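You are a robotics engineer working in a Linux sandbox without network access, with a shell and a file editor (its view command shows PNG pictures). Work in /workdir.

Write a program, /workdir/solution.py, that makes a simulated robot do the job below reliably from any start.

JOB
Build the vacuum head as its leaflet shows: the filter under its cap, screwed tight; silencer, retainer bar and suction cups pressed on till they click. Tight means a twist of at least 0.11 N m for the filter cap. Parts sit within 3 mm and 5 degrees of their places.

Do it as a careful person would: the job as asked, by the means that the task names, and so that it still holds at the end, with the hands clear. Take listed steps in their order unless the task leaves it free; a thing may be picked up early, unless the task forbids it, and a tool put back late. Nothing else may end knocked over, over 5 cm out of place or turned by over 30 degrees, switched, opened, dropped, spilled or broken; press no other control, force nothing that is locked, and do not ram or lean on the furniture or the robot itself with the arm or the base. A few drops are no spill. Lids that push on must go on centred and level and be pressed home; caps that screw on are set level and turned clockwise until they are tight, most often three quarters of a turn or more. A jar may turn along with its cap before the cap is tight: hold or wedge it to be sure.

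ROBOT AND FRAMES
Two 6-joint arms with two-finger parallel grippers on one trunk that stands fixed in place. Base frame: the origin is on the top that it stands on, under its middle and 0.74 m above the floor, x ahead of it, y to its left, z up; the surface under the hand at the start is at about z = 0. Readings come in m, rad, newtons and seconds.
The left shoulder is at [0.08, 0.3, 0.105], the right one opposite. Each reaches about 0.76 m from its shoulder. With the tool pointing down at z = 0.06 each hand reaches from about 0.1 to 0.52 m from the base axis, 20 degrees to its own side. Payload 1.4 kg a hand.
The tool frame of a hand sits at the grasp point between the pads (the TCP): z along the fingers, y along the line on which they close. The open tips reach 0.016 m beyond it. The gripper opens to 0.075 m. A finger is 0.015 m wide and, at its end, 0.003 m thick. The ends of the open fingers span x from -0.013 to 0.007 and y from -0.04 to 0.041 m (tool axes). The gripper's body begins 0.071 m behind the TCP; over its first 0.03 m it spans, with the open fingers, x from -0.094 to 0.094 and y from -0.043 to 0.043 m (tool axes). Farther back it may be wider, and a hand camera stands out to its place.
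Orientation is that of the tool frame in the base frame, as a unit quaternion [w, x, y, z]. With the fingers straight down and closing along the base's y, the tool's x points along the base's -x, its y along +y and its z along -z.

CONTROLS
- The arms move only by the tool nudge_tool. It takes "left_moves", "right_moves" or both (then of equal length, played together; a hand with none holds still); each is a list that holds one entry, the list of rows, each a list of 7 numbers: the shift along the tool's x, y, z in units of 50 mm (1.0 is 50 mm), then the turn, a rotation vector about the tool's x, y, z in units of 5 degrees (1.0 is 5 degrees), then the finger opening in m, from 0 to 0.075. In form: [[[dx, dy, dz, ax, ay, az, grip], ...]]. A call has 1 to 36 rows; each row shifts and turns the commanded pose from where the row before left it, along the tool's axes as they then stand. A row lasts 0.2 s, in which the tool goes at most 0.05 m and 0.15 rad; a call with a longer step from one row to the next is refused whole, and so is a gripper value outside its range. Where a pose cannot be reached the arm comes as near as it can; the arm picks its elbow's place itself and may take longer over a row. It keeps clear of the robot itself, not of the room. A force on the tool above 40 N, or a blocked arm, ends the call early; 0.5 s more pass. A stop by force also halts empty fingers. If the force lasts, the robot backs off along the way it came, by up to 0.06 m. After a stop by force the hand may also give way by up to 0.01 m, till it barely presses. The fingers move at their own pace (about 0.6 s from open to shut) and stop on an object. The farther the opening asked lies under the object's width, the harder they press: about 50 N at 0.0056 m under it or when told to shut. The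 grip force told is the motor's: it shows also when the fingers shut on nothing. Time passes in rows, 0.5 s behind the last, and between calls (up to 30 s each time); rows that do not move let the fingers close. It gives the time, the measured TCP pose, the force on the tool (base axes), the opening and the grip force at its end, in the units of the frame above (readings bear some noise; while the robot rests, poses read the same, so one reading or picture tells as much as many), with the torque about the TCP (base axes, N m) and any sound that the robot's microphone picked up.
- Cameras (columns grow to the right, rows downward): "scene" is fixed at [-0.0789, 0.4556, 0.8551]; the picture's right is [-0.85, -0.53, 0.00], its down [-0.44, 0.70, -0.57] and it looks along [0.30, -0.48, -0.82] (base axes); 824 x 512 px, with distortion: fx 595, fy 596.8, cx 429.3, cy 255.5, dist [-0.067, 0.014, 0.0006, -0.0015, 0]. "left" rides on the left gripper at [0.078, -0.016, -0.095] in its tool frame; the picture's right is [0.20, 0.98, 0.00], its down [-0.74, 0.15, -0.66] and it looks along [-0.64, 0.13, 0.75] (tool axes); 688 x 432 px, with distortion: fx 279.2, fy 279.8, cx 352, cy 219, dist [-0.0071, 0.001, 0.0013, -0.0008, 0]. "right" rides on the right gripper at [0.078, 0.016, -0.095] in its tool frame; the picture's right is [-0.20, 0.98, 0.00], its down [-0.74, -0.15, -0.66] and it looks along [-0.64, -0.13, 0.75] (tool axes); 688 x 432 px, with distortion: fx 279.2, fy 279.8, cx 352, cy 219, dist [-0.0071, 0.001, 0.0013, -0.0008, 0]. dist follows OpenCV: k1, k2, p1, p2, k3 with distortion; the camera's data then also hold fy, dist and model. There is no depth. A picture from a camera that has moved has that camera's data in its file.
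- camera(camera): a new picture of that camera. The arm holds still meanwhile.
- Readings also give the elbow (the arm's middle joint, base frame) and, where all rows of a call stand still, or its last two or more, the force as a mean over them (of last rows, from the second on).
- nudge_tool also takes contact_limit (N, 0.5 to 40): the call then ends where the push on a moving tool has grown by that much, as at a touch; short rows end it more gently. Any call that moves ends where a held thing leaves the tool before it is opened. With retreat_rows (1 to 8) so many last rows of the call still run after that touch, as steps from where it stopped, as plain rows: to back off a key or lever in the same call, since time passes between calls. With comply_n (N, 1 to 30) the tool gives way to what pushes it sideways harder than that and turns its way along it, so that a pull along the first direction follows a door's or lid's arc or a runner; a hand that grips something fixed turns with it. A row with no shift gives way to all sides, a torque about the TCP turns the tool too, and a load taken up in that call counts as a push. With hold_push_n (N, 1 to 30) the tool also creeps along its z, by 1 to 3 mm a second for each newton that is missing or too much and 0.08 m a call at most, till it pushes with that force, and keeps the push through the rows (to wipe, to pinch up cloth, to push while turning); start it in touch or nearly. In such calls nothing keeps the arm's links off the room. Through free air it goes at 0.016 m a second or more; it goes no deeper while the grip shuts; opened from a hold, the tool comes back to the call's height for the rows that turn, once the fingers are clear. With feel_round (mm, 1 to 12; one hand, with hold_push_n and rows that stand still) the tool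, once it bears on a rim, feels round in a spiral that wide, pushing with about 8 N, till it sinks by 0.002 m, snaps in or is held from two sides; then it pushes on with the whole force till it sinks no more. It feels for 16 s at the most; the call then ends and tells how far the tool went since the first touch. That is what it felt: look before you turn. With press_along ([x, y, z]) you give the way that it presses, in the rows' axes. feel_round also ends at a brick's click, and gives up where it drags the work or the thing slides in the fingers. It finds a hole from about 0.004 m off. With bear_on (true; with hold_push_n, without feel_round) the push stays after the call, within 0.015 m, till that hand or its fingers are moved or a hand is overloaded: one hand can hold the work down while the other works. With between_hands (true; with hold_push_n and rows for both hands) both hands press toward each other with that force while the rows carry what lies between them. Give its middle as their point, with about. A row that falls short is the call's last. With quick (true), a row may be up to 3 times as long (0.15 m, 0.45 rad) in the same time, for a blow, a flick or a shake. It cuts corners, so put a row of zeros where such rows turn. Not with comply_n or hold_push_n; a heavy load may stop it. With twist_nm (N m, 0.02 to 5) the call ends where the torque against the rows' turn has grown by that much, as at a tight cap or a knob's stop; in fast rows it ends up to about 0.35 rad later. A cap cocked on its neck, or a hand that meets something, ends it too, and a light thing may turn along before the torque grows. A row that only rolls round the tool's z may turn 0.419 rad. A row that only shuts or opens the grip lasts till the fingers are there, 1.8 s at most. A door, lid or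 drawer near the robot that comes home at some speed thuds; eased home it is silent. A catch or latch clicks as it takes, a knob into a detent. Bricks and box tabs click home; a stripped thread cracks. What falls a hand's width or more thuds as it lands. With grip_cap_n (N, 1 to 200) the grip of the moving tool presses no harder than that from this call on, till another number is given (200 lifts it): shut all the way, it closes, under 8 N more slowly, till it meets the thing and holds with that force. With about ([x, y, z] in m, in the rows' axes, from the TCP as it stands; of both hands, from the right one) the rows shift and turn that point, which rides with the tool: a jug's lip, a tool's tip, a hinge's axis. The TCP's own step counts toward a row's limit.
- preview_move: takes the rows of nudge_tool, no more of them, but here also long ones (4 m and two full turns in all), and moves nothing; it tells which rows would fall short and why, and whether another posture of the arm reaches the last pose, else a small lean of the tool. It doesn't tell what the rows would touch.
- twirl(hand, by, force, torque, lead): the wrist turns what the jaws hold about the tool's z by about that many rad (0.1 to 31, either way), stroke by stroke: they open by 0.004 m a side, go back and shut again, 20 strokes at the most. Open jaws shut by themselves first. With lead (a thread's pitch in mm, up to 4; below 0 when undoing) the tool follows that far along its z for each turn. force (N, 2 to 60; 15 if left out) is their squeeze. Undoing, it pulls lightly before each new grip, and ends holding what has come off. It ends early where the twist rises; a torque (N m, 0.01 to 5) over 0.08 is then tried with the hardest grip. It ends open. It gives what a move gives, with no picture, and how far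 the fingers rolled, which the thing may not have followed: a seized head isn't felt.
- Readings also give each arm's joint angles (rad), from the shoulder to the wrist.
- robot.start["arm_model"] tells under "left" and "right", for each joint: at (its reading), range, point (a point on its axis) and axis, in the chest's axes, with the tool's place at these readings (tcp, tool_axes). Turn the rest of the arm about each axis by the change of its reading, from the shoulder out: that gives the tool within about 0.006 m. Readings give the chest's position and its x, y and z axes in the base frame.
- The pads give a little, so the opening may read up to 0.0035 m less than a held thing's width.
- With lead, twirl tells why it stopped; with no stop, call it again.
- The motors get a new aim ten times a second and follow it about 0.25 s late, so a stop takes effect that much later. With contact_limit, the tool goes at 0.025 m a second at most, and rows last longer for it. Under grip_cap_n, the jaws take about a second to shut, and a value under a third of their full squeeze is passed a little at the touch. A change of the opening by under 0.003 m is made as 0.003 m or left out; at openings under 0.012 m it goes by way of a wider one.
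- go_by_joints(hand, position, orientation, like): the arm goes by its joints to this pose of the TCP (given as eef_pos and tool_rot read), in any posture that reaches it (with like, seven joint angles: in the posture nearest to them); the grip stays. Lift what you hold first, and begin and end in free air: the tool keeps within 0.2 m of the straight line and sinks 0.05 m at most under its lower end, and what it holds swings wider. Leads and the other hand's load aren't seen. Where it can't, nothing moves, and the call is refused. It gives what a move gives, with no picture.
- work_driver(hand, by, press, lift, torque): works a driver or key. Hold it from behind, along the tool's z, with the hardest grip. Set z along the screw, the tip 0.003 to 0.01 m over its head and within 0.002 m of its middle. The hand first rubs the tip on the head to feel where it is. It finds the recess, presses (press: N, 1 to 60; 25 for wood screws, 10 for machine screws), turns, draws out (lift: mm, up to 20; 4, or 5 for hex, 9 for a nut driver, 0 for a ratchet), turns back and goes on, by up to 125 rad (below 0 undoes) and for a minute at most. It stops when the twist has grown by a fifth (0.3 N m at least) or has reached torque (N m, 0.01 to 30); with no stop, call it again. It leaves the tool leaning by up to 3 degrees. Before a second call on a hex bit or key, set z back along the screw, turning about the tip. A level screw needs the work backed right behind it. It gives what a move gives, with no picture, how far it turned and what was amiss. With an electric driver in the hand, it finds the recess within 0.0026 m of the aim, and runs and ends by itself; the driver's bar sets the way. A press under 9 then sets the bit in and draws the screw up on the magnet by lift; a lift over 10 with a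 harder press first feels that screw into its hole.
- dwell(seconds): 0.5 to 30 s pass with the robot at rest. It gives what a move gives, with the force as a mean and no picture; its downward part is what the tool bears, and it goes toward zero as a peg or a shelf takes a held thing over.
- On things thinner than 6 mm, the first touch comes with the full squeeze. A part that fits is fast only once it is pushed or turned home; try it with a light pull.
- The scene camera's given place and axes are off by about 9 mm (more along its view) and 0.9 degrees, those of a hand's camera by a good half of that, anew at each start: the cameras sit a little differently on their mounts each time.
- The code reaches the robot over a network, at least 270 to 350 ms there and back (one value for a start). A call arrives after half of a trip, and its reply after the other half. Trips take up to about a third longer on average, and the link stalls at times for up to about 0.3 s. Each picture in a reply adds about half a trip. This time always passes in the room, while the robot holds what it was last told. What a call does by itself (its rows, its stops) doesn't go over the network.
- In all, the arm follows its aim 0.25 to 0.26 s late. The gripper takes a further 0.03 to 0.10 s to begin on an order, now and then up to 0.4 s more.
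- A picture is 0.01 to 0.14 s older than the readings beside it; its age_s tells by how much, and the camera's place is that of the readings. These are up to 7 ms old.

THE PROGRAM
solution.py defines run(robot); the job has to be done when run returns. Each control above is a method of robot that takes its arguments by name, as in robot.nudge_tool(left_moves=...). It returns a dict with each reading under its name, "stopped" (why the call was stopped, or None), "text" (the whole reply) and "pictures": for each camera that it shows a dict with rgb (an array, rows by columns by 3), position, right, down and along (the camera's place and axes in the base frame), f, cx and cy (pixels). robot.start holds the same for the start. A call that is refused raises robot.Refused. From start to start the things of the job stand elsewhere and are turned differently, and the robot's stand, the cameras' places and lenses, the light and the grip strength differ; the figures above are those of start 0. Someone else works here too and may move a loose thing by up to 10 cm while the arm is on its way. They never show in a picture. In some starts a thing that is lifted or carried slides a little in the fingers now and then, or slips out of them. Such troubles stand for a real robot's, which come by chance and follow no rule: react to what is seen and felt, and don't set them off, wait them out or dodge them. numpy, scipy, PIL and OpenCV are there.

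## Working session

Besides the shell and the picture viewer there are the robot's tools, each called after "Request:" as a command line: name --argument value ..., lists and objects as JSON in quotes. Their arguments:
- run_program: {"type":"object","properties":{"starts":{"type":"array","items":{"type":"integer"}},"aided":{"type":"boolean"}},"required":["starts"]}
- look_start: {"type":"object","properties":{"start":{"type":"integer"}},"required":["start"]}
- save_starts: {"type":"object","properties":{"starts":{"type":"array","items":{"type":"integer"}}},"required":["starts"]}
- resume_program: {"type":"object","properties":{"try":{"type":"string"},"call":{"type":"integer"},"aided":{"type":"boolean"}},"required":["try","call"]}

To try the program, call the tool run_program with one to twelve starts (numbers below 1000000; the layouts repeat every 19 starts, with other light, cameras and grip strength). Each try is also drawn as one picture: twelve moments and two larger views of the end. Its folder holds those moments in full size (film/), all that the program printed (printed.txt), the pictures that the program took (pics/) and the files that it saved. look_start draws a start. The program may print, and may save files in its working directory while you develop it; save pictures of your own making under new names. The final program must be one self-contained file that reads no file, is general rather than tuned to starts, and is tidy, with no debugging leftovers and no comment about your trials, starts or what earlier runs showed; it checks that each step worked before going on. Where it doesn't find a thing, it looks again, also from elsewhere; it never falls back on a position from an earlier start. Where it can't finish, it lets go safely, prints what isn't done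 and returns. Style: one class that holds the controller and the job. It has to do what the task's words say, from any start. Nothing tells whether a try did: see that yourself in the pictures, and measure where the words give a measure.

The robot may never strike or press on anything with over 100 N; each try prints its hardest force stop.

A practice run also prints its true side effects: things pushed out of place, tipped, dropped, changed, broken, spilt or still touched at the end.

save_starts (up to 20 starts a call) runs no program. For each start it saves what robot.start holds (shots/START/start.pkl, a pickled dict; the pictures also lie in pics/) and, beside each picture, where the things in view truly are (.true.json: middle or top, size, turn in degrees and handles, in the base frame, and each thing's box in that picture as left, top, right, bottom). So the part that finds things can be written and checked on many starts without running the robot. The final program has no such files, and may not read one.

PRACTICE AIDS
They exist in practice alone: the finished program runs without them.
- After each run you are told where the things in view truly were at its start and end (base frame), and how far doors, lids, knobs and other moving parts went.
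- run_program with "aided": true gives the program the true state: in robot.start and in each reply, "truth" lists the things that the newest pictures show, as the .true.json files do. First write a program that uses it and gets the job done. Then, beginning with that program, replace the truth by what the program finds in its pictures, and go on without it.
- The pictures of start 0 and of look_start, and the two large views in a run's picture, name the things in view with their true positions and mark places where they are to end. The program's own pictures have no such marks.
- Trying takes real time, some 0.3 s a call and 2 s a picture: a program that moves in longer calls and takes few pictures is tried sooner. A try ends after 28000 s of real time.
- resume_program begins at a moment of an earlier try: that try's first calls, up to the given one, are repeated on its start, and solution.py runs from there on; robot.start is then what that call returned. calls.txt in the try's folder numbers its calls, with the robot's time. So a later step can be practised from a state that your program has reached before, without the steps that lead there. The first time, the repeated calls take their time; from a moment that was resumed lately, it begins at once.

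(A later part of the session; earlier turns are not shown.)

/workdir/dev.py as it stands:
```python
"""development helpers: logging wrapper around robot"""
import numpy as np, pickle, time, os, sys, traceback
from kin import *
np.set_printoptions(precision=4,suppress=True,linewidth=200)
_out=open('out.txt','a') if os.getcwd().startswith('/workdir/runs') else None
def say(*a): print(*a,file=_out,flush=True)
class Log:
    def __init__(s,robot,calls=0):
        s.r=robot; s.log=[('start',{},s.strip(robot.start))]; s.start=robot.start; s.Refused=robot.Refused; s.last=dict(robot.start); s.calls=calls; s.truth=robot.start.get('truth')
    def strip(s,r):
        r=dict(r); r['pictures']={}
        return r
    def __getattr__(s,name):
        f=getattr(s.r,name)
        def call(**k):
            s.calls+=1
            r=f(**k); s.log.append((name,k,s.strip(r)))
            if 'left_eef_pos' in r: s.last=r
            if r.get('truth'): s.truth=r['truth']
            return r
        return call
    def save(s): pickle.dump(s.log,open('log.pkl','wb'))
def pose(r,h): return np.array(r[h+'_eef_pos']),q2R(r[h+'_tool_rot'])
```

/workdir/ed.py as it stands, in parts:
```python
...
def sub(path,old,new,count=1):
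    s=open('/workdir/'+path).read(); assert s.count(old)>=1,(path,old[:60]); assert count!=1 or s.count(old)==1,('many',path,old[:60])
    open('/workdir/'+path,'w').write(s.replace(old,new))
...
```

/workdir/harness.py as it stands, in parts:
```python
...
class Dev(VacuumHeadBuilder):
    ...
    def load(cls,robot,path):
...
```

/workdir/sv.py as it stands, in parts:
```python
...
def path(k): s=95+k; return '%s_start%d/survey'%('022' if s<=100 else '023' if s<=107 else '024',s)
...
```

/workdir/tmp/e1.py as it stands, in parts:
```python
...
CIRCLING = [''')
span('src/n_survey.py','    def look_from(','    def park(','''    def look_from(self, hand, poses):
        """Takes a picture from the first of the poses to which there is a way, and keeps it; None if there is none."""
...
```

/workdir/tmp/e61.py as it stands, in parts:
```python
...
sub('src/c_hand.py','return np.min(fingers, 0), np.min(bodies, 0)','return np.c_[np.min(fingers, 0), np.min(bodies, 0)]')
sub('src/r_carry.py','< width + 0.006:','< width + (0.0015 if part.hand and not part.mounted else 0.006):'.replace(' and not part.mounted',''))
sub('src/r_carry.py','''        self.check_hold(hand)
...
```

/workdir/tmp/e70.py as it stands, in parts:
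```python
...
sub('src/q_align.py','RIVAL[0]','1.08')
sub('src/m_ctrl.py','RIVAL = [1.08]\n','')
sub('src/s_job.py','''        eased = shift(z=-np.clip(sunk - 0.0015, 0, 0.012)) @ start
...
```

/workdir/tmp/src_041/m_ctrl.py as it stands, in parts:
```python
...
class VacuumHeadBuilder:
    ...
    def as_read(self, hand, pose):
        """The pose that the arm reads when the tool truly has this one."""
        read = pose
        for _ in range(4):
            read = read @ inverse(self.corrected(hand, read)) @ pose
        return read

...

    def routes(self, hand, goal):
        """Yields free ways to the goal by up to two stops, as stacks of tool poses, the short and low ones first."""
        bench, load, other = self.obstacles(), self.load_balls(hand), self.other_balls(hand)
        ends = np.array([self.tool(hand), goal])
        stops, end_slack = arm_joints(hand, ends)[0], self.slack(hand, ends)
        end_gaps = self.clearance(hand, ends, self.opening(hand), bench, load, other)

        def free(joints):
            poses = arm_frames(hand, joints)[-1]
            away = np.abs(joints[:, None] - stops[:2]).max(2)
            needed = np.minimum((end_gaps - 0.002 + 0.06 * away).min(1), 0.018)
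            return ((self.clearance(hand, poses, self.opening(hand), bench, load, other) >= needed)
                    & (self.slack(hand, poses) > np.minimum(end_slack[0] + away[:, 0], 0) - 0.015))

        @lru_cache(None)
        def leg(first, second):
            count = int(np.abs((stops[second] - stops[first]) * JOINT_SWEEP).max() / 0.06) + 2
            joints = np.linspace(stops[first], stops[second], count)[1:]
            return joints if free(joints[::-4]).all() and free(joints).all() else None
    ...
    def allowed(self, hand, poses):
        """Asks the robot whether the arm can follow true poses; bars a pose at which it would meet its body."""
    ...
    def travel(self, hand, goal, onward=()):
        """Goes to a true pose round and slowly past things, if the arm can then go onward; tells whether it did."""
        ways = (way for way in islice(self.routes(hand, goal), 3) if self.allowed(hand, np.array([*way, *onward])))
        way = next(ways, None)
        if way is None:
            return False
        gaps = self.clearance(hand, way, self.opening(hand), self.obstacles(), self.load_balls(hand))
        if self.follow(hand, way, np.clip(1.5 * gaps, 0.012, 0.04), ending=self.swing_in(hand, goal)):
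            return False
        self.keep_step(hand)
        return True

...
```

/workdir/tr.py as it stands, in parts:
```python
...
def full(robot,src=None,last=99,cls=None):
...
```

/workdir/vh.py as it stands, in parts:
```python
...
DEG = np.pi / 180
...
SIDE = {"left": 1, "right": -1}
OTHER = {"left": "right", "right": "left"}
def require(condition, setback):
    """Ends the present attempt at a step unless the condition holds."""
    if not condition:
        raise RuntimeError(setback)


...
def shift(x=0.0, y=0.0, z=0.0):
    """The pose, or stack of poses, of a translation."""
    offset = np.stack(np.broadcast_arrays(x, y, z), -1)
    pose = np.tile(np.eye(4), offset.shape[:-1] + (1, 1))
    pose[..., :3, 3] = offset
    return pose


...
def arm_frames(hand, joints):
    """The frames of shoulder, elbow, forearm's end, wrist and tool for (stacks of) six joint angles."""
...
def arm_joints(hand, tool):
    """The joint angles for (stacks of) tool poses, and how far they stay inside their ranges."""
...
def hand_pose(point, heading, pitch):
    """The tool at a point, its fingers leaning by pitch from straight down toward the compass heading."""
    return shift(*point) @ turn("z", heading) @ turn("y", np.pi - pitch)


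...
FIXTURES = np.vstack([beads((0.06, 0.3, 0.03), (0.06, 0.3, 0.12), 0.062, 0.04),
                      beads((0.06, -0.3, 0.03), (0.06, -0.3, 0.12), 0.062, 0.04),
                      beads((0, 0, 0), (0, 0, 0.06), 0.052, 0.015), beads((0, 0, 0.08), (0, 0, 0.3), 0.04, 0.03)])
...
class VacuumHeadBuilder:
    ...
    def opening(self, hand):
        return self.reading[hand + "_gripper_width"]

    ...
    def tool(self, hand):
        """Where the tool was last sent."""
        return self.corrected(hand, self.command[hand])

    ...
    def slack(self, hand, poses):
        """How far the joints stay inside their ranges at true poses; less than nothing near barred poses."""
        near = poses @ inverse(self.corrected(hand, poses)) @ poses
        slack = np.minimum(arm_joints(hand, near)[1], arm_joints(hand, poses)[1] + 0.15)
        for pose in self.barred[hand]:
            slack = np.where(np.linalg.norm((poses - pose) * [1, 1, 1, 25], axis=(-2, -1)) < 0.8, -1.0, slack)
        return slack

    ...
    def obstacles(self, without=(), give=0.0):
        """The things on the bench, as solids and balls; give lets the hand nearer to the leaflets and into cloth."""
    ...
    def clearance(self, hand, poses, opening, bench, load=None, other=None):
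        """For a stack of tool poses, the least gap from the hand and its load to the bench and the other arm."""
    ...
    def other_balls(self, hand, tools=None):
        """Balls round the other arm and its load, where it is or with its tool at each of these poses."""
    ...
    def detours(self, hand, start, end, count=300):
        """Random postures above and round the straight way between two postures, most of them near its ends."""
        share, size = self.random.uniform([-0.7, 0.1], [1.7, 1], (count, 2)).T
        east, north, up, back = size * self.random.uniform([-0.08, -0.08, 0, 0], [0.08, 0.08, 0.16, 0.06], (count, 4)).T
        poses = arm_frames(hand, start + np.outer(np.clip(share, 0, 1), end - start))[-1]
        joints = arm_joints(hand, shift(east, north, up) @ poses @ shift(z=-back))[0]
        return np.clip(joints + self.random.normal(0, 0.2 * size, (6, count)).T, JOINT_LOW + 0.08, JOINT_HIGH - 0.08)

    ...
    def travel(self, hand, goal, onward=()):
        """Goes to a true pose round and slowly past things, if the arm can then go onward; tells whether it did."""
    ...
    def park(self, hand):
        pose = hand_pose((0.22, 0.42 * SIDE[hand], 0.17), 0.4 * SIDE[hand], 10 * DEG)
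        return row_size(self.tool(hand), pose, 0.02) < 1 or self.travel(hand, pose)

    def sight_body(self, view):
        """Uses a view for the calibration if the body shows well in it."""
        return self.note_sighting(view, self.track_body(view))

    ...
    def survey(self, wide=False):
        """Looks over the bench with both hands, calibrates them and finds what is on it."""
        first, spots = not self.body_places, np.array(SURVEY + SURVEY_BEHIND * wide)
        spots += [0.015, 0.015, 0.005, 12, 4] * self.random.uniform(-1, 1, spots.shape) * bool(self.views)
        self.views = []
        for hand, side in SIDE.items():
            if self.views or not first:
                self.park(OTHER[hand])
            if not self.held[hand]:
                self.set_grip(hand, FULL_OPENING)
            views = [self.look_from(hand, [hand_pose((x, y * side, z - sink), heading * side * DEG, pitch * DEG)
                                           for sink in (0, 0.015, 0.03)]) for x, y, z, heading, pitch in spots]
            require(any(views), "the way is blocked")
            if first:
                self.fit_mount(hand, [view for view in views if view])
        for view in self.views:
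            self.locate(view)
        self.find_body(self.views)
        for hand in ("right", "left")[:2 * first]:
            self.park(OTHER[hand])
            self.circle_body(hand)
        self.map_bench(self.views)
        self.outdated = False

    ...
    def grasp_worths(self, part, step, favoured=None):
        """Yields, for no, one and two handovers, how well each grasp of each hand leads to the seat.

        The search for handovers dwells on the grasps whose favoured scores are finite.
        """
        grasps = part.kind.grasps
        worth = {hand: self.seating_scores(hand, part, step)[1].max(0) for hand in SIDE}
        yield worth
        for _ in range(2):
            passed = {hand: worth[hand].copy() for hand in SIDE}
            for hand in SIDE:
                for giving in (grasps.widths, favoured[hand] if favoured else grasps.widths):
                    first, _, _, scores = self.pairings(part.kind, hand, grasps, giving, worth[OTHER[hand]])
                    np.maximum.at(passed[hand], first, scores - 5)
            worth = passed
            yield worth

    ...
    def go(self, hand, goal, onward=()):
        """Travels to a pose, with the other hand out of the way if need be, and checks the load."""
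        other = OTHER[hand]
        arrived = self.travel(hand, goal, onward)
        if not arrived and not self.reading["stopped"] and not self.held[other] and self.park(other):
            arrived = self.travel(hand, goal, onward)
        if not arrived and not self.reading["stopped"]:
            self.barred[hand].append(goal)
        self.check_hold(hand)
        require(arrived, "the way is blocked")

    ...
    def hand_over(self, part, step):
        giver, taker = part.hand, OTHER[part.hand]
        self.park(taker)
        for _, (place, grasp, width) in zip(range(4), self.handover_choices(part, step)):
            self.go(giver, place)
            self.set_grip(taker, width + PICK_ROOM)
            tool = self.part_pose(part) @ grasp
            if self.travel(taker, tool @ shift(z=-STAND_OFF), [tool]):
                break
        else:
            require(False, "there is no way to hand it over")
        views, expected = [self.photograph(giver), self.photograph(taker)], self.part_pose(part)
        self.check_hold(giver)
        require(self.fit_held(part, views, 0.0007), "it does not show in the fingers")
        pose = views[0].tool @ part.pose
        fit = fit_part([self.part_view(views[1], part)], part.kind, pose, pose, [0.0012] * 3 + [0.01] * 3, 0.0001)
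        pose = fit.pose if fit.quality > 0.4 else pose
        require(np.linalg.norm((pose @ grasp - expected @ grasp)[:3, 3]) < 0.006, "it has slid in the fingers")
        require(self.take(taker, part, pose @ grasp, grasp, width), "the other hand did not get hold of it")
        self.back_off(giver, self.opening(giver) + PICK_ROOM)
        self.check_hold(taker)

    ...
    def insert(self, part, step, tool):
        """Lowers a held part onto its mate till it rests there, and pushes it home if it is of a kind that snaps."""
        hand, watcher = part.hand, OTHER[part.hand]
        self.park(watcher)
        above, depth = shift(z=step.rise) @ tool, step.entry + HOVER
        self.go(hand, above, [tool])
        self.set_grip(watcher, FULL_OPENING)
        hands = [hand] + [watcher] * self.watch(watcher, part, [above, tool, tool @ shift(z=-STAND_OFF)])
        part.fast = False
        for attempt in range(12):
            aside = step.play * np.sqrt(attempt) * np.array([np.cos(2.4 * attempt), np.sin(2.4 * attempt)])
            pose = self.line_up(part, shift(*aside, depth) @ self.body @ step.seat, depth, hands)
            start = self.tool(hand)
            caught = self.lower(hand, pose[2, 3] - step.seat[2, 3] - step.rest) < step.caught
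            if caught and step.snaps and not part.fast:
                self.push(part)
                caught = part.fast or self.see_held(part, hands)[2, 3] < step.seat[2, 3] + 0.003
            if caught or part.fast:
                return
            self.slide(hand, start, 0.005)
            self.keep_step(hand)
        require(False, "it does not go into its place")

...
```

```bash
cd /workdir && cat > t81.py <<'EOF'
from harness import *
b=Dev.load(None,'042_start267/screw'); hand='right'; goal=hand_pose((0.22, -0.42, 0.17), -0.4, 10 * DEG)
far=Record(solids=[np.array([[0,0,1.,1]])],balls=np.array([[0,0,5,0.]]))
bench=b.obstacles(); other=b.other_balls(hand); ends=np.array([b.tool(hand),goal]); stops=arm_joints(hand,ends)[0]; print(stops.round(2),len(b.barred[hand]),[p[:3,3].round(3) for p in b.barred[hand]])
J=np.linspace(*stops,30); P=arm_frames(hand,J)[-1]
print((b.clearance(hand,P,b.opening(hand),bench)*1000).round()); print(b.slack(hand,P).round(2))
for name,bb in (('fix',Record(solids=far.solids,balls=FIXTURES)),('solids',Record(solids=bench.solids,balls=far.balls)),('parts',Record(solids=far.solids,balls=bench.balls[len(FIXTURES):]))):
    print(name,(b.clearance(hand,P,b.opening(hand),bb)*1000).round())
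end_gaps=b.clearance(hand,ends,b.opening(hand),bench,None,other); print(end_gaps)
D=b.detours(hand,*stops); ok=0
for d in D[:300]:
    J=np.linspace(stops[0],d,12)[1:]; P=arm_frames(hand,J)[-1]; g=b.clearance(hand,P,b.opening(hand),bench,None,other); away=np.abs(J[:,None]-stops).max(2); need=np.minimum((end_gaps-0.002+0.06*away).min(1),0.018)
    if (g>=need).all(): ok+=1; print(d.round(2),P[-1][:3,3].round(3),b.slack(hand,P).min().round(2)) if ok<10 else 0
print(ok)
for dz in (0.01,0.02,0.04,0.06,0.1):
    P=np.array([shift(z=dz)@ends[0],ends[0]@shift(z=-dz)]); print(dz,b.clearance(hand,P,b.opening(hand),bench,None,other).round(3),b.slack(hand,P).round(2))
EOF
export OMP_NUM_THREADS=1 OPENBLAS_NUM_THREADS=1; python3 t81.py
```

```text
[[ 1.45  0.32  1.95  0.51  1.33  1.21]
 [-0.63 -0.25  1.85  1.37 -0.04 -0.22]] 0 []
[14. -7. -7.  3. 11. 19. 32. 45. 55. 62. 69. 73. 71. 65. 60. 56. 56. 67. 76. 76. 80. 85. 87. 94. 91. 89. 88. 87. 87. 86.]
[0.19 0.24 0.29 0.33 0.38 0.43 0.48 0.52 0.57 0.62 0.67 0.66 0.63 0.6  0.57 0.54 0.51 0.48 0.45 0.42 0.39 0.36 0.33 0.3  0.27 0.24 0.21 0.18 0.15 0.13]
fix [ 14.  31.  46.  59.  71.  90.  98. 108. 123. 132. 142. 158. 170. 160. 150. 141. 132. 124. 117. 111. 105. 101.  97.  94.  91.  89.  88.  87.  87.  86.]
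solids [ 15.   5.   4.  11.  17.  28.  32.  45.  55.  67.  75.  77.  79.  77.  80.  71.  69.  72.  76.  79.  83.  87.  92.  96. 101. 106. 110. 115. 121. 126.]
parts [ 14.  -7.  -7.   3.  11.  19.  35.  52.  59.  62.  69.  73.  71.  65.  60.  56.  56.  67.  82.  76.  80.  85.  87.  96. 106. 115. 123. 130. 138. 145.]
[0.0139 0.0865]
0
0.01 [0.012 0.004] [0.19 0.18]
0.02 [0.016 0.001] [0.19 0.18]
0.04 [ 0.012 -0.013] [0.19 0.18]
0.06 [ 0.013 -0.021] [0.19 0.19]
0.1 [ 0.014 -0.021] [ 0.19 -0.2 ]
```

```bash
cd /workdir && cp tmp/src_041/s_job.py src/s_job.py && cat > tmp/e72.py <<'EOF'
from ed import *
sub('src/m_ctrl.py','''    def routes(self, hand, goal):
        """Yields free ways to the goal by up to two stops, as stacks of tool poses, the short and low ones first."""
''','''    def routes(self, hand, goal, cramped):
        """Yields free ways to the goal by up to two stops, as stacks of tool poses, the short and low ones first.

        A way gets clear of things as it leaves either end; out of a cramped place it may take longer over that.
        """
''')
sub('src/m_ctrl.py','''        end_gaps = self.clearance(hand, ends, self.opening(hand), bench, load, other)

''','''        end_gaps = self.clearance(hand, ends, self.opening(hand), bench, load, other)
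        least, widening = end_gaps - 0.002, np.full(2, 0.06)
        if cramped and end_gaps[0] < 0.025:
            least[0], widening[0] = min(least[0], 0.007), 0.015

''')
sub('src/m_ctrl.py','(end_gaps - 0.002 + 0.06 * away).min(1)','(least + widening * away).min(1)')
sub('src/m_ctrl.py','''        ways = (way for way in islice(self.routes(hand, goal), 3) if self.allowed(hand, np.array([*way, *onward])))
        way = next(ways, None)
''','''        ways = chain(islice(self.routes(hand, goal, False), 3), islice(self.routes(hand, goal, True), 2))
        way = next((way for way in ways if self.allowed(hand, np.array([*way, *onward]))), None)
''')
EOF
PYTHONPATH=. python3 tmp/e72.py && python3 build.py && cat > t82.py <<'EOF'
from harness import *
import re,time
cases=[('042_start267','screw')]
for run,call in (('032_start1',370),('032_start18',545),('032_start18',649),('032_start7',340),('035_start227',706),('039_start254',426)):
    k=re.search(r'=== step (\d+) .* call %d\n'%call,open('runs/%s/out.txt'%run).read()); cases.append((run,'s'+k[1]))
for run,name in cases:
    b=Dev.load(None,run+'/'+name); b.barred=getattr(b,'barred',{h:[] for h in SIDE}); hand='right'; goal=hand_pose((0.22, -0.42, 0.17), -0.4, 10 * DEG)
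    far=Record(solids=[np.array([[0,0,1.,1]])],balls=np.array([[0,0,5,0.]])); t=time.time()
    out=[[int(next(b.routes(hand,goal,c),None) is not None) for i in range(6)] for c in (False,True)]
    print(run,name,b.tool(hand)[:3,3].round(3),b.tool(hand)[:3,2].round(2),'gap',b.clearance(hand,b.tool(hand)[None],b.opening(hand),b.obstacles()),b.clearance(hand,b.tool(hand)[None],b.opening(hand),far,other=b.other_balls(hand)),'slack',b.slack(hand,b.tool(hand)[None]),out,'%.1f s'%(time.time()-t))
    b.command['left']=b.as_read('left',hand_pose((0.22, 0.42, 0.17), 0.4, 10 * DEG))
    print('    left parked',[[int(next(b.routes(hand,goal,c),None) is not None) for i in range(6)] for c in (False,True)])
EOF
export OMP_NUM_THREADS=1 OPENBLAS_NUM_THREADS=1; python3 t82.py
```

```text
042_start267 screw [0.253 0.048 0.092] [ 0.97 -0.03 -0.23] gap [0.0139] [0.0614] slack [0.1922] [[0, 0, 0, 0, 0, 0], [1, 1, 1, 1, 1, 1]] 23.5 s
    left parked [[0, 0, 0, 0, 0, 0], [1, 1, 1, 1, 1, 1]]
032_start1 s5 [0.195 0.125 0.064] [ 0.49  0.56 -0.67] gap [0.0302] [0.0653] slack [0.7131] [[0, 1, 1, 1, 1, 0], [1, 1, 1, 1, 1, 1]] 43.0 s
    left parked [[1, 1, 1, 1, 1, 1], [1, 1, 1, 1, 1, 1]]
032_start18 s5 [ 0.1   -0.127  0.135] [ 0.62  0.36 -0.7 ] gap [0.0241] [0.0327] slack [0.2389] [[1, 1, 0, 1, 0, 1], [1, 1, 1, 1, 1, 1]] 40.3 s
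    left parked [[1, 1, 1, 1, 1, 1], [1, 1, 1, 1, 1, 1]]
032_start18 s7 [0.128 0.022 0.127] [-0.05  0.31 -0.95] gap [0.0117] [0.0232] slack [0.4442] [[0, 0, 0, 0, 0, 0], [1, 1, 1, 1, 1, 0]] 43.9 s
    left parked [[1, 1, 1, 1, 1, 1], [1, 1, 1, 1, 1, 1]]
032_start7 s3 [ 0.35  -0.242  0.104] [ 0.34  0.71 -0.62] gap [0.0563] [0.013] slack [0.691] [[0, 0, 0, 0, 0, 0], [0, 0, 0, 0, 0, 0]] 12.4 s
    left parked [[1, 1, 1, 1, 1, 1], [1, 1, 1, 1, 1, 1]]
035_start227 s7 [0.122 0.021 0.129] [ 0.03  0.3  -0.95] gap [0.0133] [0.0205] slack [0.4455] [[0, 0, 0, 0, 0, 0], [1, 0, 0, 1, 1, 1]] 43.6 s
    left parked [[1, 1, 1, 1, 1, 1], [1, 1, 1, 1, 1, 1]]
039_start254 s4 [ 0.152 -0.161  0.068] [ 0.68  0.06 -0.73] gap [0.0163] [0.0519] slack [0.4264] [[1, 0, 0, 0, 1, 1], [1, 1, 0, 0, 0, 0]] 48.5 s
    left parked [[1, 1, 1, 1, 1, 1], [1, 1, 1, 1, 1, 1]]
```

```bash
cd /workdir && cat > tmp/e73.py <<'EOF'
from ed import *
sub('src/n_survey.py','''    def sight_body(''','''    def make_way_for(self, hand):
        """Parks the other hand, after this one if that is in its way; tells whether it did."""
        return self.park(OTHER[hand]) or self.park(hand) and self.park(OTHER[hand])

    def sight_body(''')
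sub('src/n_survey.py','''                self.park(OTHER[hand])
            if not''','''                self.make_way_for(hand)
            if not''')
sub('src/n_survey.py','''            self.park(OTHER[hand])
            self.circle''','''            self.make_way_for(hand)
            self.circle''')
sub('src/r_carry.py','''        other = OTHER[hand]
        arrived = self.travel(hand, goal, onward)
        if not arrived and not self.reading["stopped"] and not self.held[other] and self.park(other):
''','''        arrived = self.travel(hand, goal, onward)
        if not arrived and not self.reading["stopped"] and not self.held[OTHER[hand]] and self.make_way_for(hand):
''')
sub('src/r_carry.py','self.park(OTHER[hand])','self.make_way_for(hand)',2)
sub('src/r_carry.py','self.park(taker)','self.make_way_for(giver)')
sub('src/s_job.py','self.park(watcher)','self.make_way_for(hand)')
sub('src/s_job.py','self.park(OTHER[hand])','require(self.make_way_for(hand), "the other hand is in the way")',2)
sub('src/s_job.py','''        for hand in SIDE:
            self.park(hand)
''','''        for hand in SIDE:
            self.make_way_for(hand)
''')
EOF
PYTHONPATH=. python3 tmp/e73.py && python3 build.py && awk 'length>120' vh.py; grep -n "park(" vh.py; cp tmp/stub.py /dev/null; cat > tmp/stub.py <<'EOF'
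import sys, os; sys.path.insert(0,'/workdir')
from tr import *
def run(robot): full(robot)
EOF
cp tmp/stub.py solution.py; rm -rf tmp/src_044; cp -r src tmp/src_044
```

```text
1400:    def park(self, hand):
1406:        return self.park(OTHER[hand]) or self.park(hand) and self.park(OTHER[hand])
```

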